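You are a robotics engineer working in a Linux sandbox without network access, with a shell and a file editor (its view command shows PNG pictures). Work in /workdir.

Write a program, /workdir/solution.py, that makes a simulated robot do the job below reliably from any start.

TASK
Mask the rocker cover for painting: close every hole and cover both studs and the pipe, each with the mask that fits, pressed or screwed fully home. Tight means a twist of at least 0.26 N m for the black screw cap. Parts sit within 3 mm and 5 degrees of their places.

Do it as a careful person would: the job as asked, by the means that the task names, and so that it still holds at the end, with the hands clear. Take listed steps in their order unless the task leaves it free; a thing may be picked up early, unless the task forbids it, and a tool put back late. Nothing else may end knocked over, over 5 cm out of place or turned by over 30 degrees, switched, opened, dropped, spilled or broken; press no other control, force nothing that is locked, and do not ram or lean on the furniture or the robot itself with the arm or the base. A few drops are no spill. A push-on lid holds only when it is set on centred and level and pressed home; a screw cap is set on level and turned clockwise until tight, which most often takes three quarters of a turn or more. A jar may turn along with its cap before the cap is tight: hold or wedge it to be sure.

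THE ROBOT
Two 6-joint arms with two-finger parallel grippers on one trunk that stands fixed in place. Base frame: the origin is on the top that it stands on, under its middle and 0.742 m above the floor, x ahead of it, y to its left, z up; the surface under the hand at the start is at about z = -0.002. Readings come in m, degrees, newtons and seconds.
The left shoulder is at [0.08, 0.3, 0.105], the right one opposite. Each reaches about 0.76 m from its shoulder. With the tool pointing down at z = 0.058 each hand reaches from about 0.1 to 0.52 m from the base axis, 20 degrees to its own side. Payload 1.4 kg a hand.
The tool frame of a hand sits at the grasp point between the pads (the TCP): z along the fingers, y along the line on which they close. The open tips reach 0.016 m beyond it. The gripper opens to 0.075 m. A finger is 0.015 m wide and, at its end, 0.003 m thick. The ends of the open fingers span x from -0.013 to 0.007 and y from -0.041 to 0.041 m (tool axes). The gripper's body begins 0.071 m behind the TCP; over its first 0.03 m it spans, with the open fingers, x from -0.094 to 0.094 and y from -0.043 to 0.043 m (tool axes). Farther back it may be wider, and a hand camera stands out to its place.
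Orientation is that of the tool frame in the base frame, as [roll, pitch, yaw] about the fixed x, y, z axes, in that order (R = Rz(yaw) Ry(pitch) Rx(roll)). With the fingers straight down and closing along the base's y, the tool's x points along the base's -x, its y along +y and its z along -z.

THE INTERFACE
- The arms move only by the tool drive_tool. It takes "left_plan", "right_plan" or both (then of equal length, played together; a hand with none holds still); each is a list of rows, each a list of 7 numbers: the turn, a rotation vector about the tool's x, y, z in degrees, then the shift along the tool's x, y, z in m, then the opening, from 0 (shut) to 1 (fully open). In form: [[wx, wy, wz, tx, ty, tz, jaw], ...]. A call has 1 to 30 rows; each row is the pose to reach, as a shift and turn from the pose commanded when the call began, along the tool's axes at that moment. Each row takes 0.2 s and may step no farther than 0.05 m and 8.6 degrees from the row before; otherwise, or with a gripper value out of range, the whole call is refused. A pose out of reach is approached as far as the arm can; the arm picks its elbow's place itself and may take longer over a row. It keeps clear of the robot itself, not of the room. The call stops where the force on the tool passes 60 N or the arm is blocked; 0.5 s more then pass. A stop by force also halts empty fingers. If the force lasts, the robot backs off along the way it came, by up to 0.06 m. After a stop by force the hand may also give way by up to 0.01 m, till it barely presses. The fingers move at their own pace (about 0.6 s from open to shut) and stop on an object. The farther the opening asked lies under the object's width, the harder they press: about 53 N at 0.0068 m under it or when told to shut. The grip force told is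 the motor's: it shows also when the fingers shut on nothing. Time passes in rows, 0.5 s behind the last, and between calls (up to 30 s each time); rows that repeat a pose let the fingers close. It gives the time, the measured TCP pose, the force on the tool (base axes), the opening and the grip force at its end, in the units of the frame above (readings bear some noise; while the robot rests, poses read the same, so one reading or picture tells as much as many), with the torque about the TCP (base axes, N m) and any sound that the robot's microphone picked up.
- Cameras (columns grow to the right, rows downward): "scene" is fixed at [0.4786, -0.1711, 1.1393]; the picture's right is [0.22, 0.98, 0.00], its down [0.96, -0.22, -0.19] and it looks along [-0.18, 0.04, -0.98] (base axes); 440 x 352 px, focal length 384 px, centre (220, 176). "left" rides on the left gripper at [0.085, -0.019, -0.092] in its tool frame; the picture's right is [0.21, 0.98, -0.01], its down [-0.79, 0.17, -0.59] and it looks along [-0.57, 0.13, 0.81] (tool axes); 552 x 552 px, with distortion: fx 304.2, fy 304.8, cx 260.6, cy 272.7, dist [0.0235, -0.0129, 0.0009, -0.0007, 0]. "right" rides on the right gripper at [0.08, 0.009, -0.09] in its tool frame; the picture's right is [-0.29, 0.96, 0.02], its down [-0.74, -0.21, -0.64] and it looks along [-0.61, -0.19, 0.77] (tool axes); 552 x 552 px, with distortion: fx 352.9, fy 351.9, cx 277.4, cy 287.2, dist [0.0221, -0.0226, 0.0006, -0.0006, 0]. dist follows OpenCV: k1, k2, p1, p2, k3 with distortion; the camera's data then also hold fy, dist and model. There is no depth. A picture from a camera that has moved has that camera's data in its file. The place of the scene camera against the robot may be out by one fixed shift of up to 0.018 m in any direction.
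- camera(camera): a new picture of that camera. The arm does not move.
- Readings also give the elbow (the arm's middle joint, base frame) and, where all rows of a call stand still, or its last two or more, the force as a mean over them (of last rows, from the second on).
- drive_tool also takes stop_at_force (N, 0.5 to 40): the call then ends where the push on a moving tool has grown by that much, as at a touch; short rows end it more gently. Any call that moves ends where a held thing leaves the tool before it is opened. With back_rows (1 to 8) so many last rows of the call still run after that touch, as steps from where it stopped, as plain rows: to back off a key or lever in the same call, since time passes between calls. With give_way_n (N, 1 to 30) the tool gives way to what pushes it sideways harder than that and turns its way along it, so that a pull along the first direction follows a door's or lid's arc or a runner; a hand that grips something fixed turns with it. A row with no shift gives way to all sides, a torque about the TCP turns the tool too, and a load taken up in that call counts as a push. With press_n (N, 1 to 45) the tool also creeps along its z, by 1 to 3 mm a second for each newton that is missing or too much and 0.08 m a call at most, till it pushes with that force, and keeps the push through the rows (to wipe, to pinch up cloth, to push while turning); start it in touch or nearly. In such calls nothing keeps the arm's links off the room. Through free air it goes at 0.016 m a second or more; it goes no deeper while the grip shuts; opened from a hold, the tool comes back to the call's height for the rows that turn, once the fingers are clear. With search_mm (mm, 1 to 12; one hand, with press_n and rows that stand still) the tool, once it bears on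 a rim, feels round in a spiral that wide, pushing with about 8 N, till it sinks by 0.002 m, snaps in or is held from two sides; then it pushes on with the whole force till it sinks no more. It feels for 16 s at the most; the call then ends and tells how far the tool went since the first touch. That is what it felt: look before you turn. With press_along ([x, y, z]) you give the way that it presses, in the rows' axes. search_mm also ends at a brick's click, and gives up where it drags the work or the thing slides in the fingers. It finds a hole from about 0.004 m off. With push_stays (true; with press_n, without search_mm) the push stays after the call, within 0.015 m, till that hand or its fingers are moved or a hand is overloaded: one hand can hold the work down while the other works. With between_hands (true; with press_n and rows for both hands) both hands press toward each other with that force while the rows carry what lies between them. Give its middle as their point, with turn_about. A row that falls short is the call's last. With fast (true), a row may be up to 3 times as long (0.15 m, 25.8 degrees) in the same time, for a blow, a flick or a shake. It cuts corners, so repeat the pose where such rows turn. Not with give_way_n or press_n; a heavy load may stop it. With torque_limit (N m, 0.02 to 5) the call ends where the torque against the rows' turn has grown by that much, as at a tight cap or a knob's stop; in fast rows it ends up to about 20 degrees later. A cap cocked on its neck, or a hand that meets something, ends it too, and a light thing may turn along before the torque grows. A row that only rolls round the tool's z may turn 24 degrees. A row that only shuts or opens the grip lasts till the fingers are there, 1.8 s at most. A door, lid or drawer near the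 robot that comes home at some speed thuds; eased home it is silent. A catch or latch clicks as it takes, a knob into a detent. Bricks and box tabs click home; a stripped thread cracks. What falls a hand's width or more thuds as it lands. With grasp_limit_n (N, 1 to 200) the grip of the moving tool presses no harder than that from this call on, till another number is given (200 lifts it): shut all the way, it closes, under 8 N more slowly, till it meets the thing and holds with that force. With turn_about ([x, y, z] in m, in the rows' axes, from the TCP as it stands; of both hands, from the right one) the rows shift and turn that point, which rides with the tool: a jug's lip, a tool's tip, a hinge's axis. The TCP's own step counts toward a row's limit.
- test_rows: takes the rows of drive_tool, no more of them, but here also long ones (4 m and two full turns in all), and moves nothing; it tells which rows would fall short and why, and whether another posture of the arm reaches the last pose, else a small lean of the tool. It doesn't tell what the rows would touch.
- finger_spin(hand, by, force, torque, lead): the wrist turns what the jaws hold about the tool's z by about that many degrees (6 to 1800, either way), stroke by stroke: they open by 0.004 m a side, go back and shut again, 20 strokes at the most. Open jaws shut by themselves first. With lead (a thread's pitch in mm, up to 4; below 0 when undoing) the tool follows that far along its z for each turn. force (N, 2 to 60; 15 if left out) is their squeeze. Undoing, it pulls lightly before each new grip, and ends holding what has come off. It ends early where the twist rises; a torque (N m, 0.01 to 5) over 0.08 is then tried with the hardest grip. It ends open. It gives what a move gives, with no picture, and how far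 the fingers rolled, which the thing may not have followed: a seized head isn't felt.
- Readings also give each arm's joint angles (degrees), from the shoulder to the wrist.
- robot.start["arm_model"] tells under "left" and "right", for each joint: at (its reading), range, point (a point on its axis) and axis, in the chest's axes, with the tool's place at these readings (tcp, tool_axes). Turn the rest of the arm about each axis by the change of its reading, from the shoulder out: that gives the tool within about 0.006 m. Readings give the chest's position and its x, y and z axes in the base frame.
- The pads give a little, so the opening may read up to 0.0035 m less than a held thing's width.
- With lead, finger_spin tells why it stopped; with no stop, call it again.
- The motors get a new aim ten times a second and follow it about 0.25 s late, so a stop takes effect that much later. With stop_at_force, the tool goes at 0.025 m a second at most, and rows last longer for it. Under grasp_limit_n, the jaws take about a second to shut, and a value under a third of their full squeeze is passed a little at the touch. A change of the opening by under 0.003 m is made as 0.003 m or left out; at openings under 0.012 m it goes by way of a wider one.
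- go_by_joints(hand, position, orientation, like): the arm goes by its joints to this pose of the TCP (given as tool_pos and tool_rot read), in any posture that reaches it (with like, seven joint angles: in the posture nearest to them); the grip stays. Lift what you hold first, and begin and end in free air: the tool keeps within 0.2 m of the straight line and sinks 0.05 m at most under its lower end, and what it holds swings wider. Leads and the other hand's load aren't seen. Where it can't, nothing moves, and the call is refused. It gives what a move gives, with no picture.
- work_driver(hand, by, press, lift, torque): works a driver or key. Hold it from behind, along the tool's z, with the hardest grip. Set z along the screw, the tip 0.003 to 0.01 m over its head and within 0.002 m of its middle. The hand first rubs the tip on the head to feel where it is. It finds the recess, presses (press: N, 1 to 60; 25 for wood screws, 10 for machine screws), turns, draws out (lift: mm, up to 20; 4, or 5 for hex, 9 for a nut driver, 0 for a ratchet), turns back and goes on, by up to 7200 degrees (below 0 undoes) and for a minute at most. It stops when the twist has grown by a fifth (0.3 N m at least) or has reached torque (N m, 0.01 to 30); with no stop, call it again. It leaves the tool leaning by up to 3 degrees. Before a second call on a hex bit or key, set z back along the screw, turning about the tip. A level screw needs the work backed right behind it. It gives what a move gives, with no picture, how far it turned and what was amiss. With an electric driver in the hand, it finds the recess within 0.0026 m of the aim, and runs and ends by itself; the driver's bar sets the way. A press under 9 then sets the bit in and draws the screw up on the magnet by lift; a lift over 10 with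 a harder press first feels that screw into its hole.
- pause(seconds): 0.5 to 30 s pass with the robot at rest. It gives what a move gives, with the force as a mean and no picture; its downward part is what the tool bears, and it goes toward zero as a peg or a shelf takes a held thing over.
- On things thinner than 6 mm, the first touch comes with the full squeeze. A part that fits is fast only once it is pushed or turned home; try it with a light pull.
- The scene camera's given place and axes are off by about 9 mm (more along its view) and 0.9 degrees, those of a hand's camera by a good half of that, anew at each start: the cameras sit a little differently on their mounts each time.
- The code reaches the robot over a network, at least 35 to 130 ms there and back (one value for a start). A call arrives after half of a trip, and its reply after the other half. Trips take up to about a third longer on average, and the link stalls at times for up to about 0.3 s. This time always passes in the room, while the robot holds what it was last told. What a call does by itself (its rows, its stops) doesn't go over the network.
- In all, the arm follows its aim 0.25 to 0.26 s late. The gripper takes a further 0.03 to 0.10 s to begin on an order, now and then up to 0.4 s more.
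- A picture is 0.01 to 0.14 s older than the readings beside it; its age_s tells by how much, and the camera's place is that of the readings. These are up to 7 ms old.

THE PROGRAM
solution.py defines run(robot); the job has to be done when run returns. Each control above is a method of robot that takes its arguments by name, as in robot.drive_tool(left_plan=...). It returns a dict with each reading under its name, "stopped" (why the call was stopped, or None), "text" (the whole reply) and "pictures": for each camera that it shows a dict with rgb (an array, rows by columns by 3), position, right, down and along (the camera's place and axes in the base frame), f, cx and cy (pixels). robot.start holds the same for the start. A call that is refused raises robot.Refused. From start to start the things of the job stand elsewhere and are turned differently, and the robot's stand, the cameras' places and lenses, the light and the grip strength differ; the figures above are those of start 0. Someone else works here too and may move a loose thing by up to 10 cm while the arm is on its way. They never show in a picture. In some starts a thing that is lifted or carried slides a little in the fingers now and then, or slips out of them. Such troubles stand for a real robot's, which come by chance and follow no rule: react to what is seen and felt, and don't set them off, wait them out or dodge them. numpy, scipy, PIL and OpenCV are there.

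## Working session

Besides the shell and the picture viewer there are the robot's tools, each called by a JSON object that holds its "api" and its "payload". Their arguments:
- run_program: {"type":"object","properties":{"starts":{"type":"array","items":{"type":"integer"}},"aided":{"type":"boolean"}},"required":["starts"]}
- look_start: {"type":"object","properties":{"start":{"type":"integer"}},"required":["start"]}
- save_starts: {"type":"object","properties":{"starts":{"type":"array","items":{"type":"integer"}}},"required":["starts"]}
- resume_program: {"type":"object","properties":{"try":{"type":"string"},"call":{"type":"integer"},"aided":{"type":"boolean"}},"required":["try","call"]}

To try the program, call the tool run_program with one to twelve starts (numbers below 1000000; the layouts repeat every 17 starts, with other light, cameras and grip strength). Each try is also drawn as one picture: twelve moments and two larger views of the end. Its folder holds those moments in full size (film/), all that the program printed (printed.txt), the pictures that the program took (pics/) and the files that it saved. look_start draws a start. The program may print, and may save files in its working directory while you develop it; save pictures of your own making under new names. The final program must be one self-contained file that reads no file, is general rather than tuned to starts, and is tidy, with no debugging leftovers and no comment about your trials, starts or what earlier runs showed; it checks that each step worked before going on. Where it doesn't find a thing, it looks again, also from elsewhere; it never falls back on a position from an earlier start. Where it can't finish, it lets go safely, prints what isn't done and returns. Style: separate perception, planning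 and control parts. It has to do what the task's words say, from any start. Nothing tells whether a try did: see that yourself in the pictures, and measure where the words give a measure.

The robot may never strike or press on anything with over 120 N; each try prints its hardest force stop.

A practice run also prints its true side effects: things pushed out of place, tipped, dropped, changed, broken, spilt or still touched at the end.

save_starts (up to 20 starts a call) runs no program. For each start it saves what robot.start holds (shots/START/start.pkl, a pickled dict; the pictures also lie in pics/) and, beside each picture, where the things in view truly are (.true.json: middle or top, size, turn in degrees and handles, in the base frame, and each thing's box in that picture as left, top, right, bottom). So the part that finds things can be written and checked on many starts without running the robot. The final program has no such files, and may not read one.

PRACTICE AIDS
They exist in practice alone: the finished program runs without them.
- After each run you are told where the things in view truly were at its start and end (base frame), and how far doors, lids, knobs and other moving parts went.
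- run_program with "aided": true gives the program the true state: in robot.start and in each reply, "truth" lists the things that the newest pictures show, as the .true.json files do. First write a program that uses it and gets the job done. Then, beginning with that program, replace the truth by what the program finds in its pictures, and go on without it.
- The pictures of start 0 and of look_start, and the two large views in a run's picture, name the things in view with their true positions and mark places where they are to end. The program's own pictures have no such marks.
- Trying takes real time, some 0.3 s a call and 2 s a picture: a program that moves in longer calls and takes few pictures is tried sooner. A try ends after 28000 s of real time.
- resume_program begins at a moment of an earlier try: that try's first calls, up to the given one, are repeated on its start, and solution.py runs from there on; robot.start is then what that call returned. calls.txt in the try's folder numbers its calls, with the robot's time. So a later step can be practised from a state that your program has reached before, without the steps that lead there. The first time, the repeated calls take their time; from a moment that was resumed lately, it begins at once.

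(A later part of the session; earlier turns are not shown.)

```bash
cd /workdir && cat src/27_bench.py src/30_planning.py
```

```text
# ======================================================================================
# Perception: what is where on the bench
# ======================================================================================

@dataclass(eq=False)
class Seat:
    kind: Kind
    mouth: np.ndarray
    spin: float = 0.0
    is_taken: bool = False
    is_fast: bool = False
    seen: np.ndarray = None
    failures: int = 0

    @property
    def is_wanted(self):
        """Whether it is empty and not given up."""
        return not self.is_taken and self.failures < 8

    @property
    def height(self):
        """How far above home its mask stood when last seen."""
        return self.seen[2, 3] - self.home[2, 3]

    @property
    def tilt(self):
        return angle_between(self.seen[:3, 2], UP)

    @property
    def home(self):
        return self.mouth @ shift(z=-self.kind.depth) @ turn("z", self.spin)

    @property
    def point(self):
        return self.mouth[:3, 3]

    @property
    def head(self):
        """Middle of what shows of the mask when it is home."""
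        return apply(self.home, np.vstack(self.kind.head)).mean(0)


@dataclass(eq=False)
class Mask:
    """A loose mask, or something of its colour."""
    kind: Kind
    point: np.ndarray
    floor: float
    doubt: float
    oddness: float
    pose: np.ndarray = None
    patches: list = field(default_factory=list)
    failures: int = 0

    def set_pose(self, pose):
        self.pose, self.point, self.doubt = pose, (pose @ shift(*self.kind.middle))[:3, 3], 1 * MM

    @property
    def settled(self):
        """Its pose without the error in height that has it float or sink into its floor."""
        gaps = [self.floor - apply(self.pose, np.vstack(solids))[:, 2].min() for solids in (self.kind.solids, self.kind.head)]
        return shift(z=np.clip(min(gaps, key=abs), -4 * MM, 4 * MM)) @ self.pose

    @property
    def block(self):
        if self.pose is None:
            return column(self.point, 0.8 * self.kind.radius + self.doubt / 2, self.floor + self.kind.height)
        points = apply(self.pose, self.kind.points)
        return column(self.point, norm((points - self.point)[:, :2]).max(), points[:, 2].max())


# Bounds of the oddness of what may be a mask; below zero it is known to be there.
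LIKELY, LOOKALIKE, UNLIKELY = 1.0, 1.5, 3.0


class Bench:
    """The cover with its seats, the boards and the loose masks."""

    CELL = 2.5 * MM
    GRID = np.stack(np.meshgrid(np.arange(-0.1, 0.78, CELL), np.arange(-0.85, 0.85, CELL), 12 * MM), -1)[:, :, 0]

    def __init__(self, cover, scale, bases):
        self.cover, self.scale = cover, scale
        self.kinds = [kind.scaled(scale) for kind in KINDS]
        self.seats = [Seat(kind, self.on_cover(*mouth)) for kind, mouths in zip(self.kinds, SEATS) for mouth in mouths]
        self.stand = stand_blocks(bases)
        self.boards, self.masks = [], []

    def open_seats(self, kind, without=()):
        """The empty seats of a kind on which no other mask lies."""
        strays = [mask for mask in self.masks if mask.pose is not None and mask.oddness < LIKELY and mask not in without]
        return [seat for seat in self.seats if seat.kind is kind and seat.is_wanted
                and all(norm((mask.point - seat.point)[:2]) > 20 * MM for mask in strays)]

    def unseat(self, seat):
        """From now on, count the mask in this seat as a loose one."""
        seat.is_taken = seat.is_fast = False
        mask = Mask(seat.kind, seat.head, apply(seat.seen, np.vstack(seat.kind.head))[:, 2].min(), 0.0, -0.5)
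        mask.set_pose(seat.seen)
        self.masks.append(mask)

    def on_cover(self, x=0, y=0, z=0):
        return self.cover @ shift(*np.array([x, y, z]) * MM * self.scale)

    def sized_block(self, pose, *sizes):
        return block(pose, *np.array(sizes) * MM * self.scale)

    @property
    def surfaces(self):
        """Blocks on which a mask can rest."""
        return ([self.sized_block(self.cover, 221, 102, 7), self.sized_block(self.cover, 184, 78, 53, 15)]
                + [self.sized_block(pose, 76, 86, 22) for pose, _ in self.boards] + self.stand[:2])

    def blocks(self, without=()):
        """All obstacles but the arms and the given masks and seats."""
        blocks = self.surfaces + self.stand[2:] + [self.sized_block(self.cover, 197, 93, 16)]
        blocks += [self.sized_block(self.on_cover(x, y), 30, 18, 22) for x in (-176, 176) for y in (-83, 83)]
        for seat in self.seats:
            if seat not in without:
                radius = norm(seat.kind.points[:, :2]).max()
                top = seat.home[2, 3] + seat.kind.height + 2 * MM if seat.is_taken else seat.point[2]
                blocks.append(column(seat.point, radius + 1 * MM, top))
        return blocks + [mask.block for mask in self.masks if mask not in without and mask.oddness < LIKELY]

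    def floor_under(self, point, margin=0.0):
        return top_under(self.surfaces, point, margin)

    def cover_grey(self, view):
        """Colour values of the cover's top in this view, or None if too little of it shows."""
        spots = MM * self.scale * np.array(list(itertools.product(range(-165, 166, 10), range(-55, 56, 10), [52])))
        pixels = view.project(apply(self.cover, spots))
        pixels = pixels[view.shows(pixels)]
        return np.median(sample(colour_values(view), pixels[None])[0], 0) if len(pixels) > 12 else None

    def note_boards(self, view, rims):
        holes = BOARD_HOLES * self.scale
        beside = block_distances(self.surfaces[1:2], view.on_level(rims.mean(1), 55 * MM))[0][:, 0]
        rims, used = rims[beside > 10 * MM], set()
        for pose, pairing in match_pattern(view, rims, holes, 4 * MM, 0.06):
            found = set(pairing[pairing >= 0])
            if len(found) >= 3 and holes[pairing >= 0, 3].sum() > 24 * MM and not found & used:
                used |= found
                doubt = norm(pose[:3, 3] - view.eye) / len(found)
                same = [board for board in self.boards if norm((board[0] - pose)[:3, 3]) < 0.13]
                if all(doubt < other or norm((place - pose)[:3, 3]) > 20 * MM + 2 * view.doubt for place, other in same):
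                    self.boards = [board for board in self.boards if norm((board[0] - pose)[:3, 3]) >= 0.13] + [(pose, doubt)]

    def spots(self, view):
        """Each spot that stands out in a mask's colour: the colour, its cells, its contrast, and
        how much of its surround is hidden."""
        pixels = view.project(self.GRID)
        shown = view.shows(pixels) & (unit(view.eye - self.GRID)[..., 2] > 0.4)
        values = sample(colour_values(view), pixels)
        for colour in dict.fromkeys(kind.colour for kind in self.kinds if shown.any()):
            strength = tint(values, colour, view.grey)
            signal = (4.5 - values[..., 2]) / 2 if colour == "black" else strength
            levels = np.clip(128 + 80 * np.where(shown, signal, np.median(signal[shown])), 0, 255).astype(np.uint8)
            rise = cv2.subtract(levels, cv2.medianBlur(levels, 41)) * (cv2.dilate(strength, disc(11)) > 0)
            marked = (rise > np.maximum(0.4 * cv2.dilate(rise, disc(15)), 8)).astype(np.uint8)
            marked = cv2.morphologyEx(marked, cv2.MORPH_OPEN, disc(9) if colour == "black" else np.ones((2, 2)))
            _, labels, boxes, _ = cv2.connectedComponentsWithStats(marked)
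            for label, (x, y, width, height, _) in list(enumerate(boxes))[1:]:
                box = np.s_[max(y - 5, 0):y + height + 5, max(x - 5, 0):x + width + 5]
                spot = labels[box] == label
                ring = np.abs(cv2.distanceTransform((~spot).astype(np.uint8), cv2.DIST_L2, 3) - 3.5) < 1.5
                redness = np.median(values[box][spot, 0]) - view.grey[0]
                if shown[box][ring].any() and (colour != "yellow" or 0.04 < redness < 0.34):
                    contrast = np.percentile(signal[box][spot], 80) - np.percentile(signal[box][ring & shown[box]], 75)
                    yield colour, self.GRID[box][spot], contrast, 1 - shown[box][ring].mean()

    def lookalikes(self, colour):
        """Places where a hole or a fitting has this colour."""
        if colour == "black":
            patterns = [(self.cover, COVER_HOLES[:6])] + [(pose, BOARD_HOLES) for pose, _ in self.boards]
            return [hole for pose, holes in patterns for hole in apply(pose, holes[:, :3] * self.scale)]
        return [self.on_cover(*brass)[:3, 3] for brass in BRASS if colour == "yellow"]

    def sightings(self, view):
        """The loose masks that a view shows; a spot counts for the colour that is plainest in it."""
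        taken = [seat.head for seat in self.seats if seat.is_taken]
        for colour, cells, contrast, hidden in sorted(self.spots(view), key=lambda spot: -len(spot[1]) * spot[2]):
            middle, is_black = cells.mean(0), colour == "black"
            ray = unit(middle - view.eye)
            for floor in sorted({surface[6] for surface in self.surfaces} | {0.0}, reverse=True):
                point = view.eye + ray * (floor + 12 * MM - view.eye[2]) / ray[2]
                if self.floor_under(point, 3 * MM) >= floor:
                    break
            distance = norm(point - view.eye)
            shrink = distance / norm(middle - view.eye)
            area = len(cells) * -ray[2] * (shrink * self.CELL) ** 2 * (1.3 if is_black else 1.0)
            kind = min((kind for kind in self.kinds if kind.colour == colour), key=lambda kind: abs(np.log(area / kind.area)))
            extent = shrink * norm(np.cross(cells - middle, ray)).max() / kind.radius
            oddness = abs(np.log(area / kind.area)) + max(3 - 10 * contrast, 0) + 2 * max(extent - 1.15, 0) + 2 * hidden
            if is_black and not in_sight(self.surfaces[:2] + self.stand, view.eye[None], middle + 25 * MM * ray, 0.0)[0]:
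                oddness += 1.2
            oddness += LOOKALIKE * view.lines_up(point, self.lookalikes(colour))
            if oddness < UNLIKELY and not view.lines_up(point, taken):
                taken.append(point)
                doubt = view.doubt + (0.006 * distance + 7 * MM * norm(ray[:2])) / -ray[2] + 20 * MM * hidden
                yield Mask(kind, point, floor, doubt, oddness)

    def note_masks(self, view):
        """Bring the list of loose masks up to date."""
        unseen = list(self.masks)
        for new in list(self.sightings(view)):
            alike = [mask for mask in unseen if mask.kind.colour == new.kind.colour]
            old = min(alike, key=lambda mask: norm(mask.point - new.point), default=None)
            if old is None or norm(old.point - new.point) > 12 * MM + old.doubt + new.doubt:
                self.masks.append(new)
                continue
            unseen.remove(old)
            if new.doubt < old.doubt:
                old.point, old.floor, old.doubt = new.point, new.floor, new.doubt
            if new.oddness < old.oddness and old.pose is None:
                old.kind, old.oddness = new.kind, new.oddness
            if old.pose is None and any(norm((old.point - place)[:2]) < 14 * MM for place in self.lookalikes(old.kind.colour)):
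                old.oddness = max(old.oddness, LOOKALIKE)
        for mask in unseen:
            way = view.eye - mask.point
            ring = view.project(mask.point + np.c_[circle(12 * MM + mask.doubt, 8), np.zeros(8)])
            is_plain = norm(way) < 0.4 and unit(way)[2] > 0.6 and view.shows(ring).all()
            if is_plain and mask.oddness >= 0 and in_sight(self.surfaces + self.stand, view.eye[None], mask.point, 5 * MM):
                self.masks.remove(mask)

    def best_rest(self, mask, kinds, patches):
        """Fit, kind and floor by which a mask explains these patches best."""
        fits = []
        floors = [mask.floor] + [self.floor_under(mask.point, margin) for margin in (-15 * MM, 15 * MM)]
        for floor in dict.fromkeys(floors + [0.0, BOARD_HOLES[0, 2] * self.scale]):
            if floor in floors or all(fit.overlap < 0.88 for fit, _, _ in fits):
                for kind in kinds:
                    guesses = [mask.pose] if mask.pose is not None and kind is mask.kind else []
                    fits += [(fit, kind, floor) for fit in resting_fits(kind, patches, guesses, floor)]
        for fit, kind, floor in fits:
            point = apply(fit.pose, kind.middle[None])[0]
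            fit.merit += 0.1 * any(floor == self.floor_under(point, margin) for margin in (-6 * MM, 6 * MM))
        return max(fits, key=lambda entry: entry[0].merit)

    def readings(self, mask, view, kinds):
        """Ways to tell a mask from its surround: as usual, without the dark fixtures, and by other thresholds."""
        def patches(view, shares, least, most):
            for share in shares:
                patch = Patch(view, kinds[-1], mask.point, 10 * MM + mask.doubt, share)
                if least * kinds[0].area < patch.area < most * kinds[-1].area:
                    yield patch

        yield from patches(view, [None], 0.25, np.inf)
        if mask.kind.colour == "black":
            yield from patches(view.without(block_corners(self.surfaces[:1] + self.stand[:2])), [None], 0.7, 2.4)
        yield from patches(view, [0.15, 0.75, 0.3, 0.6], 0.55, 2.4)

    def refit(self, mask, view):
        """Fit a mask's kind and pose to this view and to the most unlike earlier one; returns the fit."""
        if mask not in self.masks:
            self.masks.append(mask)
        kinds = sorted((kind for kind in self.kinds if kind.colour == mask.kind.colour), key=lambda kind: kind.area)
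        earlier = sorted(mask.patches, key=lambda patch: angle_between(patch.view.eye - mask.point, view.eye - mask.point))[-1:]
        for patch in earlier:
            patch.slack = 1.5 * MM
        results = []
        for patch in self.readings(mask, view, kinds):
            patch.slack = 0.2 * MM
            if all(patch.differs_from(result[3]) for result in results):
                results.append((*self.best_rest(mask, kinds, earlier + [patch]), patch))
                if results[-1][0].overlap > 0.9:
                    break
        if not results:
            return Fit(None, 0.0, 0.0)
        fit, mask.kind, mask.floor, patch = max(results, key=lambda result: result[0].merit)
        mask.patches = earlier + [patch]
        mask.set_pose(fit.pose)
        trace("examine", mask.kind, shape_of(mask.kind), fit, mask.patches, mask.floor / MM)  # DEV
        self.masks = [each for each in self.masks if each is mask or norm(each.point - mask.point) > 12 * MM + 0.5 * each.doubt]
        return fit
# ======================================================================================
# Planning
# ======================================================================================

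class Setback(Exception):
    """A step could not be planned or did not work."""


class Barred(Setback):
    """There is no way to a posture; a new plan will avoid it."""


def link_balls(model, q):
    """Balls that fill upper arm and forearm."""
    frames = link_frames(model.true_joints(q))
    links = [np.array([(0, 0, z, 45 * MM) for z in np.linspace(*span, 5)]) for span in ((0.13, UPPER_ARM), (0.05, FOREARM))]
    return np.concatenate([moved_balls(model.base() @ frame, link) for frame, link in zip(frames, links)], -2)


@dataclass
class Space:
    """The room as one arm meets it: blocks, the other arm's and its load's balls, barred postures."""
    model: ArmModel
    blocks: list
    other: np.ndarray
    load: np.ndarray
    barred: list

    def bar_cost(self, q):
        return sum((8 * np.exp(-(norm((q - each) * [1, 1, 1, 1, 1, 0.5]) / (16 * DEG)) ** 2) for each in self.barred), 0 * q[..., 0])

    def hand(self, opening):
        return np.vstack([hand_balls(opening, self.model.mount()[:3, 3]), self.load])

    def balls(self, q, opening):
        return np.concatenate([moved_balls(self.model.tool(q), self.hand(opening)), link_balls(self.model, q)], -2)

    def clearance(self, q, opening):
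        """Least free gap round the arm in each of these postures."""
        if not len(q):
            return np.zeros(0)
        balls = self.balls(q, opening)
        gaps = (free_distance(self.blocks, balls) - balls[..., 3]).min(-1)
        gaps = np.minimum(gaps, ball_gaps(balls[:, :-10], balls[:, -10:-5]))
        return np.minimum(gaps, ball_gaps(balls, self.other)) if len(self.other) else gaps

    def guard_gap(self, q, opening):
        """Roughly how far the hand stays outside the zone that the robot keeps free round the arm's foot."""
        balls = moved_balls(self.model.tool(q), self.hand(opening))
        gaps = corner_distance(*block_distances(stand_blocks([self.model.base()])[:2], balls)).min(-1)
        return (gaps - balls[..., 3]).min(-1) - 20 * MM

    def guard_cost(self, q, opening):
        return 10 * ramp(-self.guard_gap(q, opening), 0.0, 40 * MM) if len(q) else np.zeros(0)

    def routes(self, start, goal, opening, random):
        """Series of postures that lead from start to goal through free air, best first."""
        def gaps(q):
            return np.minimum(self.clearance(q, opening), self.guard_gap(q, opening))

        ends = gaps(np.array([start, goal])) - 2 * MM
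        innermost = min(wrist_radius(start), wrist_radius(goal), 80 * MM) - 20 * MM

        def shortfall(postures):
            legs = [np.linspace(a, b, 2 + int(np.abs(b - a).max() / (2.5 * DEG))) for a, b in zip(postures, postures[1:])]
            path = np.vstack(legs)
            run = np.r_[0, np.cumsum(norm(np.diff(forward(path)[:, :3, 3], axis=0)))]
            wanted = np.minimum(np.minimum(ends[0] + 0.15 * run, ends[1] + 0.15 * (run[-1] - run)), ROUTE_MARGIN)
            return (wanted - gaps(path)).max() if wrist_radius(path).min() > innermost else np.inf

        def detours():
            yield []
            for lift, shares in itertools.product((5, 10, 18, 30, 45), ((0.5,), (0.2, 0.8), (0.0, 1.0))):
                yield [start + (goal - start) * share - np.array([0, 0.7, 0.7, 0, 0, 0]) * lift * DEG for share in shares]
            for _ in range(60):
                yield [end + random.normal([0, -15, -15, 0, 0, 0], 20) * DEG for end in (start, goal)]

        narrow = []
        for detour in detours():
            detour = [np.clip(q, np.maximum(JOINT_LOW, [-3, -3, 0.55, -3, -3, -3]), JOINT_HIGH) for q in detour]
            lack = shortfall([start, *detour, goal])
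            if lack <= 0:
                yield [*detour, goal]
            elif lack < ROUTE_MARGIN / 2:
                narrow.append((lack, [*detour, goal]))
        yield from (route for _, route in sorted(narrow, key=lambda entry: entry[0]))


ROUTE_MARGIN = 22 * MM
JOINT_MARGIN = 2.5 * DEG


def viewpoints(space, target, opening, random, distances, elevations, margin=25 * MM, count=1500):
    """Postures from which the hand's camera sees a point, clear of the fingers."""
    elevation, azimuth = random.uniform(*elevations, count) * DEG, random.uniform(0, 2 * np.pi, count)
    cameras = (shift(*target) @ turn("z", azimuth) @ turn("y", np.pi / 2 + elevation)
               @ shift(z=-random.uniform(*distances, count)) @ turn("z", random.uniform(0, 2 * np.pi, count))
               @ turn("y", random.uniform(-12, 12, count) * DEG) @ turn("x", -random.uniform(20, 27, count) * DEG))
    q = space.model.joints(cameras @ inverse(space.model.mount()))
    others = np.array(space.blocks)[corner_distance(*block_distances(space.blocks, target)) > 0]
    q = q[(joint_room(q) > JOINT_MARGIN) & in_sight(others, cameras[:, :3, 3], target, 8 * MM)][:250]
    return q[space.clearance(q, opening) > margin]


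def varied_tour(postures, start, count):
    """Some of the postures, as unlike each other as can be, in a short order."""
    chosen = []
    for _ in range(min(count, len(postures))):
        differences = (postures[:, None] - np.array(chosen or [postures.mean(0)])) * [2, 1, 1, 1, 1, 0.6]
        chosen.append(postures[norm(differences).min(1).argmax()])
    tour = [start]
    while chosen:
        tour.append(chosen.pop(norm(np.array(chosen) - tour[-1]).argmin()))
    return tour[1:]
```

```bash
cd /workdir && cat src/35_grasps.py
```

```text
FINGER_GAP = 7 * MM
COLLAR_GAP = 4 * MM
APPROACH = 35 * MM
HOVER = 14 * MM
PRESS_FORCE = 48.0
SIDEWAYS = 52 * DEG
PITCHES = np.arange(-40, 141, 10) * DEG
YAWS = np.arange(0, 360, 10) * DEG


@dataclass
class Grasps:
    """Ways to grip a mask, with the tool's poses in the mask's frame. An index gives some or one."""
    pose: np.ndarray
    width: np.ndarray
    spin: np.ndarray
    pitch: np.ndarray
    part: np.ndarray
    opening: np.ndarray
    cost: np.ndarray

    def __getitem__(self, index):
        return Grasps(*(values[index] for values in vars(self).values()))

    def priced(self, cost):
        """Those that stay possible with this further cost, cheapest first."""
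        total = self.cost + cost
        return replace(self, cost=total)[np.argsort(total)[:np.isfinite(total).sum()]]


def grip_point(kind, hold, width, pitch):
    """Where the pads go: the hold's middle, or nearer the end so that the fingers clear a collar.

    None where there is no such place."""
    if not kind.plug:
        return hold.middle
    brim = np.sqrt(kind.width ** 2 - width ** 2) / 2
    if pitch < 95 * DEG:
        extent = 5 * MM * abs(np.sin(pitch)) + 6 * MM * np.cos(pitch)
    else:
        extent = (6 * MM - brim * np.cos(pitch)) / np.sin(pitch)
    lack = extent - np.abs(kind.head[0][:, 2] - hold.middle[2]).min()
    room = (kind.height - hold.middle[2] if hold.part == TOP else hold.middle[2]) - 2 * MM
    slide = max(min(lack + COLLAR_GAP, room - 1.5 * MM), lack + 1 * MM, 0)
    return hold.middle + UP * (slide if hold.part == TOP else -slide) if slide <= max(room, 0) else None


def all_grasps(kind):
    """A positive pitch turns the mask's free end toward the hand's camera, where it shows well."""
    rows, pad = [], shift(*-PAD_MIDDLE)
    for hold in kind.holds:
        for (spin, width), pitch in itertools.product(hold.widths, PITCHES if hold.part == TOP else PITCHES[PITCHES > 0]):
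            point = grip_point(kind, hold, width, pitch)
            if point is not None:
                pose = shift(*point) @ turn("z", spin) @ turn("y", np.pi * (hold.part == TOP) - pitch) @ pad
                cost = (1.5 if pitch > 0 else 4) * pitch ** 2 if hold.part == TOP else 0.5 * (pitch - 80 * DEG) ** 2
                cost += 8 * max(pitch - 100 * DEG, 0) + (width > hold.widths[0][1])
                rows.append((pose, width, spin, pitch, hold.part, width + 2 * FINGER_GAP, cost))
    for spin, side in itertools.product(YAWS, (-1, 1)):
        pose = shift(*kind.middle + kind.tip) @ turn("z", spin) @ turn("x", side * np.pi / 2) @ pad
        rows.append((pose, kind.height, spin, 0.0, ENDS, kind.height + 2 * FINGER_GAP, 0.0))
    return Grasps(*map(np.array, zip(*rows)))


def posture_cost(q):
    """Low for postures with room in all joints and the tool near upright; infinite if out of reach."""
    room = joint_room(q)
    lean = 1 + np.cos(q[..., 1:4].sum(-1)) * np.cos(q[..., 4])
    cost = 0.8 * np.exp(-np.maximum(room, 0) / (6 * DEG)) + 2 * lean + 0.04 * q[..., 5] ** 2 + reading_doubt(q) / (3 * MM)
    return np.where(room > JOINT_MARGIN, cost, np.inf)


def crowding_cost(gaps, least):
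    """Grows as the gaps close, and steeply where the hand would brush past something."""
    cost = 2.5 * np.exp(-np.maximum(gaps, 0) / (3 * MM)) + np.maximum(-gaps, 0) * 8 / MM
    return np.where(gaps > least, cost, np.inf)


def approach_cost(space, tools, starts, openings, least=0.5 * MM, limit=400):
    """Cost of moving straight from the starts to these tool poses; infinite where it can't be done."""
    q = space.model.joints(np.array([tools, starts]))
    cost = posture_cost(q).mean(0) + np.nan_to_num(space.bar_cost(q[1]))
    cost[np.argsort(cost)[limit:]] = np.inf
    openings = np.broadcast_to(openings, cost.shape)
    for opening in np.unique(openings):
        gaps = np.full(len(cost), 1.0)
        for share in (0.0, 0.3, 1.0):
            live = np.isfinite(cost) & (openings == opening) & (gaps > least)
            gaps[live] = np.minimum(gaps[live], space.clearance((q[0] + share * (q[1] - q[0]))[live], opening))
        cost += crowding_cost(gaps, least)
        cost[live] += np.maximum(*(space.guard_cost(end[live], opening) for end in q))
    return cost


def pick_grasps(space, kind, pose):
    """The grasps by which this arm can take a resting mask, drawn back where the fingertips would meet its floor."""
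    grasps = all_grasps(kind)
    grasps = grasps[(pose @ grasps.pose)[:, 2, 2] < -0.6]
    across, along, ahead, height = (pose @ grasps.pose)[:, 2].T
    end, low, high, thickness = FINGER_SECTIONS[0]
    tips = height + end * ahead + np.minimum(low * across, high * across) - np.abs(along) * (grasps.opening / 2 + thickness)
    points = apply(pose, kind.points)
    lack = max(points[:, 2].min(), top_under(space.blocks, points.mean(0), -5 * MM)) + 2 * MM - tips
    grasps.pose = grasps.pose @ shift(z=np.clip(lack / ahead, -2.5 * MM, 0))
    tools = pose @ grasps.pose
    wide, narrow = (approach_cost(space, tools, tools @ shift(z=-APPROACH), grasps.opening - less, -4 * MM) for less in (0, FINGER_GAP))
    is_tight = narrow + 2.5 < wide
    return replace(grasps, opening=grasps.opening - FINGER_GAP * is_tight).priced(np.minimum(wide, narrow + 2.5))


def press_aim(q, point, force, sideways=(0, 0), twist=0.0):
    """Commanded angles at which the soft joints stay in posture q while a point of the tool presses down."""
    return q + np.r_[sideways, -force, 0, 0, twist] @ jacobian(q, point) / JOINT_STIFFNESS


def press_limit(q, point):
    """The hardest push that the arm can give in this posture."""
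    forces = np.arange(PRESS_FORCE + 1)
    aims = q + np.outer(forces, press_aim(q, point, 1.0) - q)
    return np.max(forces[(joint_room(aims) > 0) & (np.abs(aims - q).max(1) < 27 * DEG)], initial=0)


def seating(space, seat, held, opening, near=None):
    """Cost and home pose of the best way to seat a mask that sits at `held` in the tool frame."""
    homes = seat.home @ turn("z", YAWS[:1] if seat.kind.is_keyed and opening else YAWS)
    tools = homes @ inverse(held)
    q = space.model.joints(tools)
    cost = approach_cost(space, tools, shift(z=seat.kind.depth + HOVER) @ tools, opening, limit=20)
    for index in np.flatnonzero(np.isfinite(cost)):
        cost[index] += 0.12 * (PRESS_FORCE - press_limit(q[index], held[:3, 3]))
        cost[index] += 0.0 if near is None else 0.3 * norm(q[index] - near)
    return cost.min(), homes[cost.argmin()] if np.isfinite(cost.min()) else None


def seating_costs(space, seat, grasps):
    """Cost of seating a mask with each of these grasps."""
    costs = {}
    keys = list(zip(grasps.part, grasps.pitch, grasps.spin * (not seat.kind.is_round)))
    for index, key in enumerate(keys):
        if key[0] == TOP and key[1] < SIDEWAYS and key not in costs:
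            costs[key] = seating(space, seat, inverse(grasps.pose[index]), grasps.width[index] + 2 * FINGER_GAP)[0]
    return np.array([costs.get(key, np.inf) for key in keys])


def pressing(space, seat, near):
    """Cost, tool pose and touching point of the best way to press a mask home with shut fingers."""
    options = []
    for pitch in PITCHES[PITCHES < SIDEWAYS]:
        touch = np.array([np.interp(pitch, [-0.01, 0.01], FINGER_SECTIONS[0, 2:0:-1]), 0, FINGER_SECTIONS[0, 0]])
        held = shift(*touch) @ turn("y", pitch - np.pi) @ shift(z=-seat.kind.height)
        cost, home = seating(space, seat, held, 0.0, near)
        if home is not None:
            options.append((cost + pitch ** 2, shift(*0.7 * seat.home[:3, :3] @ seat.kind.tip) @ home @ inverse(held), touch))
    return min(options, key=lambda option: option[0], default=(np.inf, None, None))


def screwing(space, seat):
    """Tool pose at which to grip a screw cap, and how far to turn it so that it can be gripped again."""
    grasps = all_grasps(seat.kind)
    grasps = grasps[(grasps.part == TOP) & (np.abs(grasps.pitch) < 25 * DEG) & (grasps.width == grasps.width.min())]
    tools = seat.home @ turn("z", -YAWS) @ grasps.pose[:, None]
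    flat = tools.reshape(-1, 4, 4)
    free = np.isfinite(approach_cost(space, flat, shift(z=12 * MM) @ flat, grasps.opening[0])).reshape(len(tools), -1)
    runs = np.cumprod([np.roll(free, -step, 1) for step in range(len(YAWS))], 0).sum(0) - 1
    strokes = [max((step for step in range(run + 1) if runs[:, step].max() >= 3), default=0) for run in runs[:, 0]]
    best = np.argmax(np.minimum(strokes, 6) - 10 * np.abs(grasps.pitch) - 10 * np.equal(strokes, 0))
    return tools[best, 0], YAWS[strokes[best]], free.mean()


def meeting(giver, taker, held, width, grasps, random):
    """Pose in the air at which one arm can pass a mask to the other and the grasp to take it by, or None."""
    givers_hand = moved_balls(inverse(held), hand_balls(width + FINGER_GAP, giver.model.mount()[:3, 3]))
    takers_hand = hand_balls(grasps.opening.min(), taker.model.mount()[:3, 3])
    grasps = grasps.priced(2 * crowding_cost(ball_gaps(moved_balls(grasps.pose, takers_hand), givers_hand) - 2 * MM, 0.0))[:80]
    count = 1500
    places = random.uniform([0.2, -0.12, 0.1], [0.4, 0.12, 0.17], (count, 3))
    outward = np.arctan2(*(places - giver.model.base()[:3, 3]).T[1::-1])
    swing, lean, roll = random.uniform([-50, 10, -115], [50, 80, 115], (count, 3)).T * DEG
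    tools = shift(*places.T) @ turn("z", outward) @ turn("y", np.pi - lean) @ turn("x", swing) @ turn("z", roll)
    giving = approach_cost(giver, tools, tools @ shift(z=-APPROACH), width + 2 * FINGER_GAP, 20 * MM, count) + 8 * places[:, 2]
    poses, giving = (tools @ held)[np.isfinite(giving)], giving[np.isfinite(giving)]
    tools = poses[:, None] @ grasps.pose
    ends, starts = (taker.model.joints(tools @ shift(z=-back)) for back in (0, APPROACH))
    cost = giving[:, None] + grasps.cost + np.maximum(posture_cost(ends), posture_cost(starts)) + np.nan_to_num(taker.bar_cost(starts))
    for i, j in zip(*np.unravel_index(np.argsort(cost, axis=None)[:min(60, np.isfinite(cost).sum())], cost.shape)):
        beside = replace(taker, other=giver.balls(giver.model.joints(poses[i] @ inverse(held)), width))
        if beside.clearance(starts[i, j][None], grasps.opening[j]) > 10 * MM:
            return poses[i], grasps[j]
    return None


def grip_of(kind, held):
    """The part by which the fingers hold a mask, and the angle from its axis to theirs."""
    if abs(held[1, 2]) > 0.7:
        return ENDS, 0.0
    is_high = apply(inverse(held), PAD_MIDDLE[None])[0, 2] > kind.height / 2
    return TOP if is_high else FOOT, np.arctan2(-held[0, 2], -held[2, 2])


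class Planner:
    """Chooses a mask's way to its seat: straight, from hand to hand, or by way of a better place."""

    HANDOVER_COST, RELAY_COST = 3.0, 14.0

    def __init__(self, cell):
        self.cell, self.bench = cell, cell.bench

    def seat_bias(self, arm, seat):
        """Each arm leaves to the other the seats that lie on the other's side."""
        return 8 * INWARD[arm.hand] * (seat.point[1] - self.bench.cover[1, 3]) + seat.failures

    def finishing_costs(self, arm, kind, grasps, without=()):
        costs = [seating_costs(self.cell.space(arm, (seat, *without), alone=True), seat, grasps) + self.seat_bias(arm, seat)
                 for seat in self.bench.open_seats(kind, without)]
        return np.min([np.full(len(grasps.cost), np.inf), *costs], 0)

    def taking_grasps(self, arm, kind, part=TOP, without=()):
        grasps = all_grasps(kind)
        grasps = grasps[grasps.part == part]
        return grasps.priced(self.finishing_costs(arm, kind, grasps, without) if part == TOP else 0.0)

    def pick(self, kind, pose, without=()):
        """Cost, arm and grasp of the best way to take a mask at this pose."""
        options, passing = [], {}

        def passing_cost(taker):
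            if taker not in passing:
                passing[taker] = np.min(self.taking_grasps(taker, kind, TOP, without).cost, initial=np.inf)
            return self.HANDOVER_COST + passing[taker]

        for arm in self.cell.arms:
            grasps = pick_grasps(self.cell.space(arm, without, alone=True), kind, pose)
            if len(grasps.cost):
                further = self.finishing_costs(arm, kind, grasps, without)
                sideways = (grasps.part == TOP) & (grasps.pitch > SIDEWAYS)
                for is_passed, taker in ((grasps.part == FOOT, self.cell.other(arm)), (sideways, arm)):
                    if is_passed.any():
                        further[is_passed] = passing_cost(taker)
                grasp = grasps.priced(np.minimum(further, self.RELAY_COST))[0]
                options.append((grasp.cost, arm, grasp))
        return min(options, key=lambda option: option[0], default=(np.inf, None, None))

    def seat(self, arm):
        """Seat and home pose for the mask that the arm holds; the pose is None if it reaches none."""
        options = [(*seating(self.cell.space(arm, (seat,), alone=True), seat, arm.held, arm.width + 2 * FINGER_GAP, arm.q), seat)
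                   for seat in self.bench.open_seats(arm.load)]
        _, home, seat = min(options, key=lambda option: option[0] + self.seat_bias(arm, option[2]), default=(0, None, None))
        return seat, home

    def handover(self, giver):
        """Where and how to pass on a mask that can't be seated as it is held, or None.

        The other hand takes the free end: the top in order to seat it, or the foot in order to give it back."""
        kind, taker = giver.load, self.cell.other(giver)
        part = grip_of(kind, giver.held)[0]
        if part == ENDS or not len(self.taking_grasps(giver if part == TOP else taker, kind).cost):
            return None
        grasps = self.taking_grasps(taker, kind, FOOT if part == TOP else TOP)
        spaces = (self.cell.space(arm, alone=True) for arm in (giver, taker))
        return meeting(*spaces, giver.held, giver.opening, grasps, self.cell.random)

    def resting_place(self, arm, count=12000):
        """Tool pose at which to set the held mask down, upright or lying, so that it can be taken well."""
        kind, space, random = arm.load, self.cell.space(arm, alone=True), self.cell.random
        pitch = grip_of(kind, arm.held)[1]
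        attitude = turn("y", np.pi - (pitch if abs(pitch) < SIDEWAYS else np.clip(pitch - np.sign(pitch) * np.pi / 2, -1, 1)))
        hand = moved_balls(attitude, space.hand(arm.width))
        height = max(-apply(attitude @ arm.held, kind.points)[:, 2].min(), 2 * MM - (hand[:, 2] - hand[:, 3]).min())
        spots = random.uniform([0.1, -0.6, 0.0], [0.55, 0.6, 0.0], (count, 3))
        spots = spots[depth_among(self.bench.surfaces, spots) > 25 * MM]
        spots = spots[block_distances(space.blocks, spots)[0].min(1) > kind.radius + 18 * MM]
        tools = shift(*(spots + height * UP).T) @ turn("z", random.uniform(0, 2 * np.pi, len(spots))) @ attitude
        cost = approach_cost(space, tools, shift(z=APPROACH) @ tools, arm.width + 2 * FINGER_GAP, limit=count)
        tools, cost = tools[np.isfinite(cost)], cost[np.isfinite(cost)]
        if not len(tools):
            raise Setback("no place to set it down")
        handy = [np.argsort(cost + 25 * np.abs(norm((tools - each.model.base())[:, :2, 3]) - 0.3))[:3] for each in self.cell.arms]
        return tools[min(np.concatenate(handy), key=lambda index: cost[index] + min(self.pick(kind, tools[index] @ arm.held)[0], 50))]
```

```bash
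cd /workdir && cat src/40_control.py src/50_task.py
```

```text
# ======================================================================================
# Control
# ======================================================================================

class Stopped(Setback):
    """The robot ended a move early."""


class Arm:
    """Drives one arm. It keeps count of the commanded joint angles, since the soft joints
    rest short of them, and learns by how much they do so in each direction."""

    ROW_SHIFT, ROW_TURN, ROWS_PER_CALL = 45 * MM, 8 * DEG, 21
    SETTLING_ROWS = 3

    def __init__(self, robot, readings, hand):
        self.robot, self.readings, self.hand = robot, readings, hand
        self.root, self.heard = ARM_ROOTS[hand], ""
        self.model = ArmModel(self.root, inverse(self.read_pose) @ reported_pose(self.picture()))
        self.aim, self.jaw = self.q, self.opening
        self.play = np.outer([-1, 1], [0.35, 1.1, 0.8, 0.6, 0.8, 0.75]) * DEG
        self.correction = np.eye(4)
        self.load, self.held, self.width = None, None, 0.0
        self.team, self.barred, self.pace = [self], [], 1.0

    # Readings

    def reading(self, name):
        return np.array(self.readings[f"{self.hand}_{name}"], float)

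    @property
    def read_pose(self):
        rotation = Rotation.from_euler("xyz", self.reading("tool_rot"), degrees=True)
        return to_pose(np.r_[self.reading("tool_pos"), rotation.as_rotvec()])

    @property
    def q(self):
        """The joints' angles; the tool's pose tells them more finely, where it leaves no doubt."""
        side = INWARD[self.hand]
        angles = (np.delete(self.reading("joint angles"), 2) - [0, 0, 0, 0, 90, 0]) * [side, 1, 1, 1, side, side] * DEG
        solved = solve_joints(inverse(self.root) @ self.read_pose)
        return solved if np.abs(solved - angles).max() < 0.5 * DEG else angles

    @property
    def opening(self):
        return float(self.reading("opening"))

    @property
    def is_gripping(self):
        return self.opening > 3 * MM and self.reading("gripper_force") > 0.7

    @property
    def has_snapped(self):
        """Whether a mask has been heard to go home, and not to come out again."""
        return self.heard.rfind("snap") > self.heard.rfind("pop")

    @property
    def tool(self):
        """The tool's true pose, as far as it is known."""
        return self.model.tool(self.q, self.aim - self.q) @ self.correction

    def joints(self, tool):
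        return self.model.joints(tool @ inverse(self.correction), self.aim - self.q)

    def picture(self):
        return self.note(self.robot.camera(camera=self.hand))["pictures"][self.hand]

    # Moves

    def plan(self, aims):
        """Rows for these commanded angles, as drive_tool takes them."""
        twists = to_twist(inverse(forward(self.aim)) @ forward(np.array(aims)))
        rows = np.c_[twists[:, 3:] / DEG, twists[:, :3], np.full(len(aims), min(self.jaw / FULL_OPENING, 1.0))]
        return {f"{self.hand}_plan": rows.tolist()}

    def steps(self, aims, pace):
        """Commanded angles, one for each row, that lead through these postures."""
        rows = [self.aim]
        for aim in aims:
            if not np.isfinite(aim).all():
                raise Setback("out of reach")
            aim = np.clip(aim, JOINT_LOW, JOINT_HIGH)
            poses = forward(np.linspace(rows[-1], aim, 21))
            twists = to_twist(inverse(poses[:-1]) @ poses[1:]) * 20 / pace
            count = max(norm(twists[:, :3]).max() / self.ROW_SHIFT, norm(twists[:, 3:]).max() / self.ROW_TURN)
            rows += list(np.linspace(rows[-1], aim, int(count) + 2)[1:])
        return rows[1:]

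    def can_travel(self, postures, onward):
        """Whether the robot's own guard lets the arm through these postures, and on to the further ones."""
        rows = self.steps(self.led_through(postures), 1.0)
        rows = rows[::-1][::1 + len(rows) // 28][::-1] + [self.led_through([postures[-1], q])[-1] for q in onward]
        text = self.note(self.robot.test_rows(**self.plan(rows)))["text"]
        if "would meet" in text: trace("test", text[text.index("(") + 1:][:75])  # DEV
        return "would meet" not in text

    def command(self, aims, pace=1.0, rest=SETTLING_ROWS, **options):
        """Send the commanded angles through these postures."""
        rows = self.steps(aims, pace)
        rows += ([self.aim] + rows)[-1:] * rest
        for batch in np.array_split(rows, 1 + (len(rows) - 1) // self.ROWS_PER_CALL):
            reply = self.note(self.robot.drive_tool(**self.plan(batch), **options))
            self.aim = batch[-1]
            if reply["stopped"] or "out of reach" in reply["text"]:
                trace("stopped", reply["stopped"], [line for line in reply["text"].split("\n") if "reach" in line])  # DEV
                for arm in self.team:
                    arm.regain_aim()
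                raise Stopped(reply["stopped"] or "the arm fell short")

    def note(self, reply):
        self.readings.update(reply)
        self.heard += str(reply.get("heard") or "")
        return reply

    def regain_aim(self):
        """After a stop the commanded pose is unknown: command the present one anew."""
        self.aim = self.q
        try:
            self.note(self.robot.go_by_joints(
                hand=self.hand, position=self.reading("tool_pos").tolist(),
                orientation=self.reading("tool_rot").tolist(), like=self.reading("joint angles").tolist()))
        except self.robot.Refused as refusal:
            print(f"The {self.hand} arm keeps its aim: {refusal}")

    def led(self, goal):
        """Commanded angles that bring the joints to `goal` in spite of their play."""
        change = goal - self.q
        return np.where(np.abs(change) < 0.04 * DEG, self.aim, goal + np.where(change > 0, self.play[1], self.play[0]))

    def led_through(self, postures):
        """Commanded angles for a series of postures. Before a single move the play is taken up, to keep it straight."""
        if len(postures) == 1:
            return self.led(postures[0]) - np.outer([0.9, 0.0], postures[0] - self.q)
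        return postures + np.where(postures[-1] > postures[-2], self.play[1], self.play[0])

    def travel(self, postures, pace=1.0):
        """Go through postures in free air and come to rest in the last."""
        before = ([self.q] + list(postures))[-2]
        self.command(self.led_through(postures), pace)
        if np.abs(self.aim - self.q).max() > 4 * DEG:
            trace("lag", (self.aim - self.q) / DEG, self.reading("contact_force"))  # DEV
            self.regain_aim()
            return
        moved = np.outer([-1, 1], self.q - before) > 0.15 * DEG
        self.play = np.where(moved, 0.6 * self.play + 0.4 * np.clip(self.aim - self.q, -2.5 * DEG, 2.5 * DEG), self.play)

    def reach(self, tool, tolerance=np.inf, pace=0.5):
        """Move to a near pose, and again while the tool is farther from it than the tolerance."""
        for _ in range(3):
            self.travel([self.joints(tool)], pace)
            if norm((self.tool - tool)[:3, 3]) < tolerance:
                break

    def place_of(self, point):
        return apply(self.tool, point[None])[0]

    def trim(self, point, target, axis, tolerance):
        """Bring a point of the tool onto a line by the two light wrist joints."""
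        across = np.linalg.svd(axis[None])[2][1:]
        for attempt in range(8):
            miss = across @ (target - self.place_of(point))
            if norm(miss) < tolerance * (1 + attempt / 8):
                return
            change = np.zeros(6)
            change[3:5] = np.linalg.lstsq(across @ jacobian(self.q, point)[:3, 3:5], miss, rcond=0.1)[0]
            lead = np.clip(np.sign(change) * (self.aim - self.q), 0.45 * DEG, 1.2 * DEG)
            aim = self.q + np.clip(0.9 * change, -4 * DEG, 4 * DEG) + np.sign(change) * lead
            self.command([np.where(np.abs(change) > 2.2 * tolerance, aim, self.aim)], rest=1)

    def lower(self, point, level):
        """Move a point of the tool down to a level or until it is held up.

        Only the shoulder turns, so that the other joints stick and the aim sideways is kept."""
        for step in range(5):
            before, aim = self.q, self.aim.copy()
            angle = (level - self.place_of(point)[2]) / jacobian(before, point)[2, 1]
            if angle < 0.3 * DEG:
                return
            aim[1] = max(aim[1], before[1] + self.play[1, 1]) + np.clip(angle, 0.7 * DEG, (1.1 if step else 1.6) * DEG)
            self.command([aim], 0.15, rest=1)
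            if step and self.q[1] - before[1] < 0.45 * DEG:
                return

    def raised(self, tool, height):
        """A pose above this one, as upright as the arm's reach allows."""
        axis = np.cross(unit(tool[:3, 3] - self.model.base()[:3, 3]), UP)
        for lean in np.array([0, 3, 6, 10, 15, 25]) * DEG:
            goal = shift(z=height) @ turned_about(tool, tool[:3, 3], axis * lean)
            if joint_room(self.joints(goal)) > 0.5 * DEG:
                return goal
        return shift(z=height) @ tool

    def rise(self, height):
        self.reach(self.raised(self.tool, height))

    def relax(self):
        """Take the strain out of the joints."""
        with contextlib.suppress(Stopped):
            self.command([self.q], 0.5, rest=1)

    def set_jaw(self, opening):
        self.jaw = opening
        self.command([], rest=5)

    def grip(self, width, is_soft=False):
        """Close the fingers; returns whether they may hold something this wide.

        A soft thing hardly resists, so they close on it in two steps and only part of the way."""
        self.width = width
        if not is_soft:
            self.set_jaw(0.0)
            return self.is_gripping and width - 5 * MM < self.opening < width + 2 * MM
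        for opening in (width + 0.5 * MM, 0.72 * width):
            with contextlib.suppress(Stopped):
                self.set_jaw(opening)
        return self.opening < width + 2 * MM

    def release(self):
        self.load = None
        self.set_jaw(max(self.width + 2 * FINGER_GAP, self.opening + FINGER_GAP))


class Cell:
    """Both arms and the cameras: moves clear of what is known, and looks that add to it."""

    def __init__(self, robot):
        self.robot, self.random = robot, np.random.default_rng(0)
        readings = dict(robot.start)
        self.arms = [Arm(robot, readings, hand) for hand in HANDS]
        for arm in self.arms:
            arm.team = self.arms
        self.calibration = self.bench = self.scene_pose = None
        self.rough_blocks = [block(shift(0.33), 0.14, 0.48, 0.08), block(shift(0.3), 0.45, 0.85, 0.05)]
        self.greys = {}

    def other(self, arm):
        return self.arms[arm is self.arms[0]]

    # Moving

    def space(self, arm, without=(), alone=False):
        blocks = self.bench.blocks(without) if self.bench else self.rough_blocks + stand_blocks(ARM_ROOTS.values())
        load = np.zeros((0, 4)) if arm.load is None or alone else moved_balls(arm.held, arm.load.balls)
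        other = self.other(arm)
        return Space(arm.model, blocks, [] if alone else self.space(other, alone=True).balls(other.q, other.opening), load, arm.barred)

    def go(self, arm, q, *onward):
        """Travel to a posture from which the arm can go onward; the other arm makes way if it must."""
        opening, other = max(arm.jaw, arm.opening), self.other(arm)
        space = self.space(arm)
        if other.load is None and ball_gaps(space.balls(np.linspace(arm.q, q, 12)[3:], opening), space.other).min() < 80 * MM:
            self.park(other)
        self.travel(arm, q, *onward)

    def travel(self, arm, q, *onward):
        """An arm that has once met something on its way goes slowly from then on."""
        arm.correction = np.eye(4)
        routes = self.space(arm).routes(arm.q, q, max(arm.jaw, arm.opening), self.random)
        route = next((route for route in itertools.islice(routes, 8) if arm.can_travel(route, onward)), None)
        if route is None:
            arm.barred.append(q)
            raise Barred("no free way")
        try:
            arm.travel(route, arm.pace)
        except Stopped as stop:
            if "force" in str(stop):
                arm.pace = 0.3
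            if "held thing" not in str(stop):
                arm.barred.append(q)
            raise

    def approach(self, arm, start, tool, opening=None):
        """Travel to the start of a short move to a tool pose. Empty fingers open as wide as there is room."""
        q = arm.model.joints(np.array([start, tool]))
        if not np.isfinite(q).all():
            raise Setback("out of reach")
        if opening is not None:
            wider = [each for each in (40 * MM, 55 * MM) if self.space(arm).clearance(q[:1], each) > 5 * MM]
            arm.jaw = max([opening, *wider])
        self.go(arm, *q)

    def park(self, arm, outward=20):
        q = np.array([-outward * INWARD[arm.hand], -20, 88, 70, 0, 0]) * DEG
        if np.abs(q - arm.q).max() > 5 * DEG:
            self.travel(arm, q)

    def park_both(self, outward):
        for arm in self.arms:
            with contextlib.suppress(Setback):
                self.park(arm, outward)

    def go_viewing(self, point, distances, elevations, without=()):
        """Send the handier arm to the nearest posture that shows a point; returns that arm."""
        arms = sorted(self.arms, key=lambda arm: abs(norm((point - arm.model.base()[:3, 3])[:2]) - 0.27))
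        for stretch, arm in itertools.product((0.0, 0.1, 0.3), arms):
            space = self.space(arm, without, alone=True)
            q = viewpoints(space, point, FULL_OPENING, self.random, np.add(distances, [0, stretch]),
                           np.minimum(np.add(elevations, [-40 * stretch, 100 * stretch]), 88))
            eyes = (arm.model.tool(q) @ arm.model.mount())[:, :3, 3]
            cost = np.abs(q - arm.q) @ [1, 1, 1, 0.5, 0.5, 0.5] + 10 * norm(eyes - point)
            cost += space.bar_cost(q) + space.guard_cost(q, FULL_OPENING) + reading_doubt(q) / (1.5 * MM)
            cost += np.where(self.space(arm, alone=True).clearance(q, FULL_OPENING) > 15 * MM, 0, np.inf)
            if np.isfinite(cost).any():
                arm.jaw = FULL_OPENING
                self.go(arm, q[cost.argmin()])
                return arm
        raise Setback("no place to look from")

    def get_clear(self, arm):
        """Draw a hand back from whatever it is near."""
        if arm.load is None and arm.is_gripping:
            arm.release()
        space = self.space(arm)
        if ball_gaps(space.balls(arm.q, arm.opening), space.other) < 15 * MM:
            arm.reach(arm.tool @ shift(z=-25 * MM))
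        elif space.clearance(arm.q[None], arm.opening) < 8 * MM:
            arm.rise(APPROACH)

    # Looking

    def hide_arm(self, view, arm, border):
        solids = [apply(arm.tool, solid) for solid in gripper_solids(arm.opening)]
        if norm(view.eye - (arm.tool @ arm.model.mount())[:3, 3]) > 0.03:
            ball = lathe((550, -850), (1000, 0), (550, 850), count=8)
            solids += [centre[:3] + ball * centre[3] for centre in self.space(arm, alone=True).balls(arm.q, arm.opening)[-15:]]
        view.hide([solid for solid in solids if (apply(inverse(view.pose), solid)[:, 2] > 0.01).all()], border)

    def sight_cover(self, view, rims):
        """Lines of sight to the cover's holes in a view whose pose is only roughly known."""
        for pose, pairing in match_pattern(view, rims, COVER_HOLES * self.calibration.scale, 12 * MM, 0.25):
            misfit = to_twist(inverse(self.calibration.cover) @ pose)
            if np.sum(pairing >= 0) >= 3 and norm(misfit[:2]) < 0.1 and abs(misfit[5]) < 15 * DEG:
                sights = sight_holes(view, rims, self.calibration.holes, pairing, pose_spread(20, 4 if view.eye[2] < 0.6 else 0.9))
                return sights if np.isfinite(sights[:, 0]).sum() >= 4 else None
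        return None

    def take_in(self, camera, view, rims):
        grey = self.bench.cover_grey(view)
        if grey is not None:
            self.greys.setdefault(camera, []).append(grey[:2])
            view.grey[2] = grey[2]
        view.grey[:2] = np.median(self.greys.get(camera, [view.grey[:2]]), 0)
        if all(arm.load is None for arm in self.arms):
            self.bench.note_boards(view, rims)
            self.bench.note_masks(view)
        return view

    def look(self, arm, past_other_hand=False):
        """A picture from a hand. The cover's open holes in it tell where the hand truly is."""
        view, calibration, doubt = View(arm.picture()), self.calibration, reading_doubt(arm.q)
        view.pose, view.doubt = arm.tool @ arm.model.mount(), view.doubt + doubt
        for each in [arm] if past_other_hand else self.arms:
            self.hide_arm(view, each, 3)
        rims, holes = find_rims(view), calibration.holes
        if len(rims):
            centres, suits = rims_on_levels(view, rims, holes)
            misses = np.where(suits, norm(centres - holes[:, :3]), np.inf)
            pairing = np.where(misses.min(0) < 7 * MM + doubt, misses.argmin(0), -1)
            sights = sight_holes(view, rims, holes, pairing, pose_spread(1.2 + doubt / (2 * MM), 0.25))
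            if np.isfinite(sights).any():
                if doubt < 1 * MM:
                    calibration.add_view(arm.hand, arm.q, arm.aim - arm.q, view, sights)
                    calibration.fit_arm(arm.hand)
                arm.correction = inverse(arm.model.tool(arm.q, arm.aim - arm.q)) @ view.pose @ inverse(arm.model.mount())
                view.slack = 0.3 * MM
        return self.take_in(arm.hand, view, rims)

    def scene_view(self):
        return View(self.robot.camera(camera="scene")["pictures"]["scene"])

    def look_over_scene(self):
        view = self.scene_view()
        if self.scene_pose is None and self.sight_cover(view, find_rims(view)) is not None:
            self.scene_pose = view.pose
        view.pose, view.doubt = (view.pose, 35 * MM) if self.scene_pose is None else (self.scene_pose, 6 * MM)
        for arm in self.arms:
            self.hide_arm(view, arm, 3)
        return self.take_in("scene", view, find_rims(view))

    def look_from_above(self, outward):
        self.park_both(outward)
        self.look_over_scene()

    def look_around(self, point):
        self.look(self.go_viewing(point + (self.bench.floor_under(point, 0.04) + 0.04) * UP, (0.27, 0.33), (60, 88)))

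    def look_at_boards(self):
        """The boards stand beyond the cover's ends."""
        for side in (-1, 1):
            point = self.bench.on_cover(340 * side)[:3, 3]
            places = [pose[:3, 3] for pose, _ in self.bench.boards if norm(pose[:3, 3] - point) < 0.25]
            self.look_around((places + [point])[0])

    def searches(self):
        """Looks, as a method and its argument, that go over the whole bench."""
        spots = np.array(list(itertools.product((0.05, 0.25, 0.47), np.linspace(-0.6, 0.6, 7), [0.0])))
        spots = spots[block_distances(self.bench.stand[2:], spots)[0].min(1) > 0.03]
        spots = spots[np.argsort(norm(spots - self.bench.cover[:3, 3]))]
        for outward in (80, 20, 130):
            yield self.look_from_above, outward
        for spot in spots:
            yield self.look_around, spot

    # Getting to know the place

    def find_cover(self):
        def views():
            for outward in (80, 20, 130):
                self.park_both(outward)
                yield self.scene_view()
            for y in (-0.1, 0.1, -0.25, 0.25, 0.0, -0.18, 0.18, -0.35, 0.35):
                with contextlib.suppress(Setback):
                    yield View(self.go_viewing(np.array([0.33, y, 0.1]), (0.27, 0.35), (50, 85)).picture())

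        for view in views():
            for pose, pairing in match_pattern(view, find_rims(view), COVER_HOLES, 9 * MM, 0.2)[:1]:
                if np.sum(pairing >= 0) >= 5 and pairing[4:8].max() >= 0:
                    return pose
        raise Setback("the rocker cover is not to be seen")

    def calibrate(self):
        """Look at the cover from many postures to learn the arms' errors and the size of the things."""
        cover = self.find_cover()
        self.rough_blocks[0] = block(cover, 0.21, 0.1, 0.08)
        calibration = self.calibration = Calibration({arm.hand: arm.model for arm in self.arms}, cover, 1.0)
        taken = []
        for arm in self.arms:
            arm.jaw, views = FULL_OPENING, []
            middle = cover[:3, 3] + [0, -0.02 * INWARD[arm.hand], 0.09]
            for count in (11, 5, 5, 5):
                if len(calibration.records[arm.hand]) < 9:
                    postures = viewpoints(self.space(arm), middle, arm.jaw, self.random, (0.17, 0.3), (35, 85), 35 * MM)
                    for q in varied_tour(postures[reading_doubt(postures) == 0], arm.q, count):
                        with contextlib.suppress(Setback):
                            self.go(arm, q)
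                        views.append(View(arm.picture()))
                        sights = self.sight_cover(views[-1], find_rims(views[-1]))
                        if sights is not None:
                            calibration.add_view(arm.hand, arm.q, arm.aim - arm.q, views[-1], sights)
                            taken.append((arm, arm.q, views[-1]))
            tips = (FINGER_APEX + [0, arm.opening / 2, 0]) * [[1, -1, 1], [1, 1, 1]]
            lines = apply(inverse(arm.model.mount()), np.stack([tips, tips - 0.02 * UP], 1))
            pixels = find_fingertips(views, views[0].to_pixels(lines))
            if pixels is not None:
                calibration.fingertips[arm.hand] = tips, views[0].to_local(pixels)[:, :2]
            self.park_both(80)
        calibration.fit_all()
        self.bench = Bench(cover, calibration.scale, [arm.model.base() for arm in self.arms])
        self.look_over_scene()
        for arm, q, view in taken:
            view.pose = arm.model.tool(q) @ arm.model.mount()
            view.hide([apply(arm.model.tool(q), solid) for solid in gripper_solids(arm.opening)], 6)
            self.hide_arm(view, self.other(arm), 3)
            self.take_in(arm.hand, view, find_rims(view))
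```

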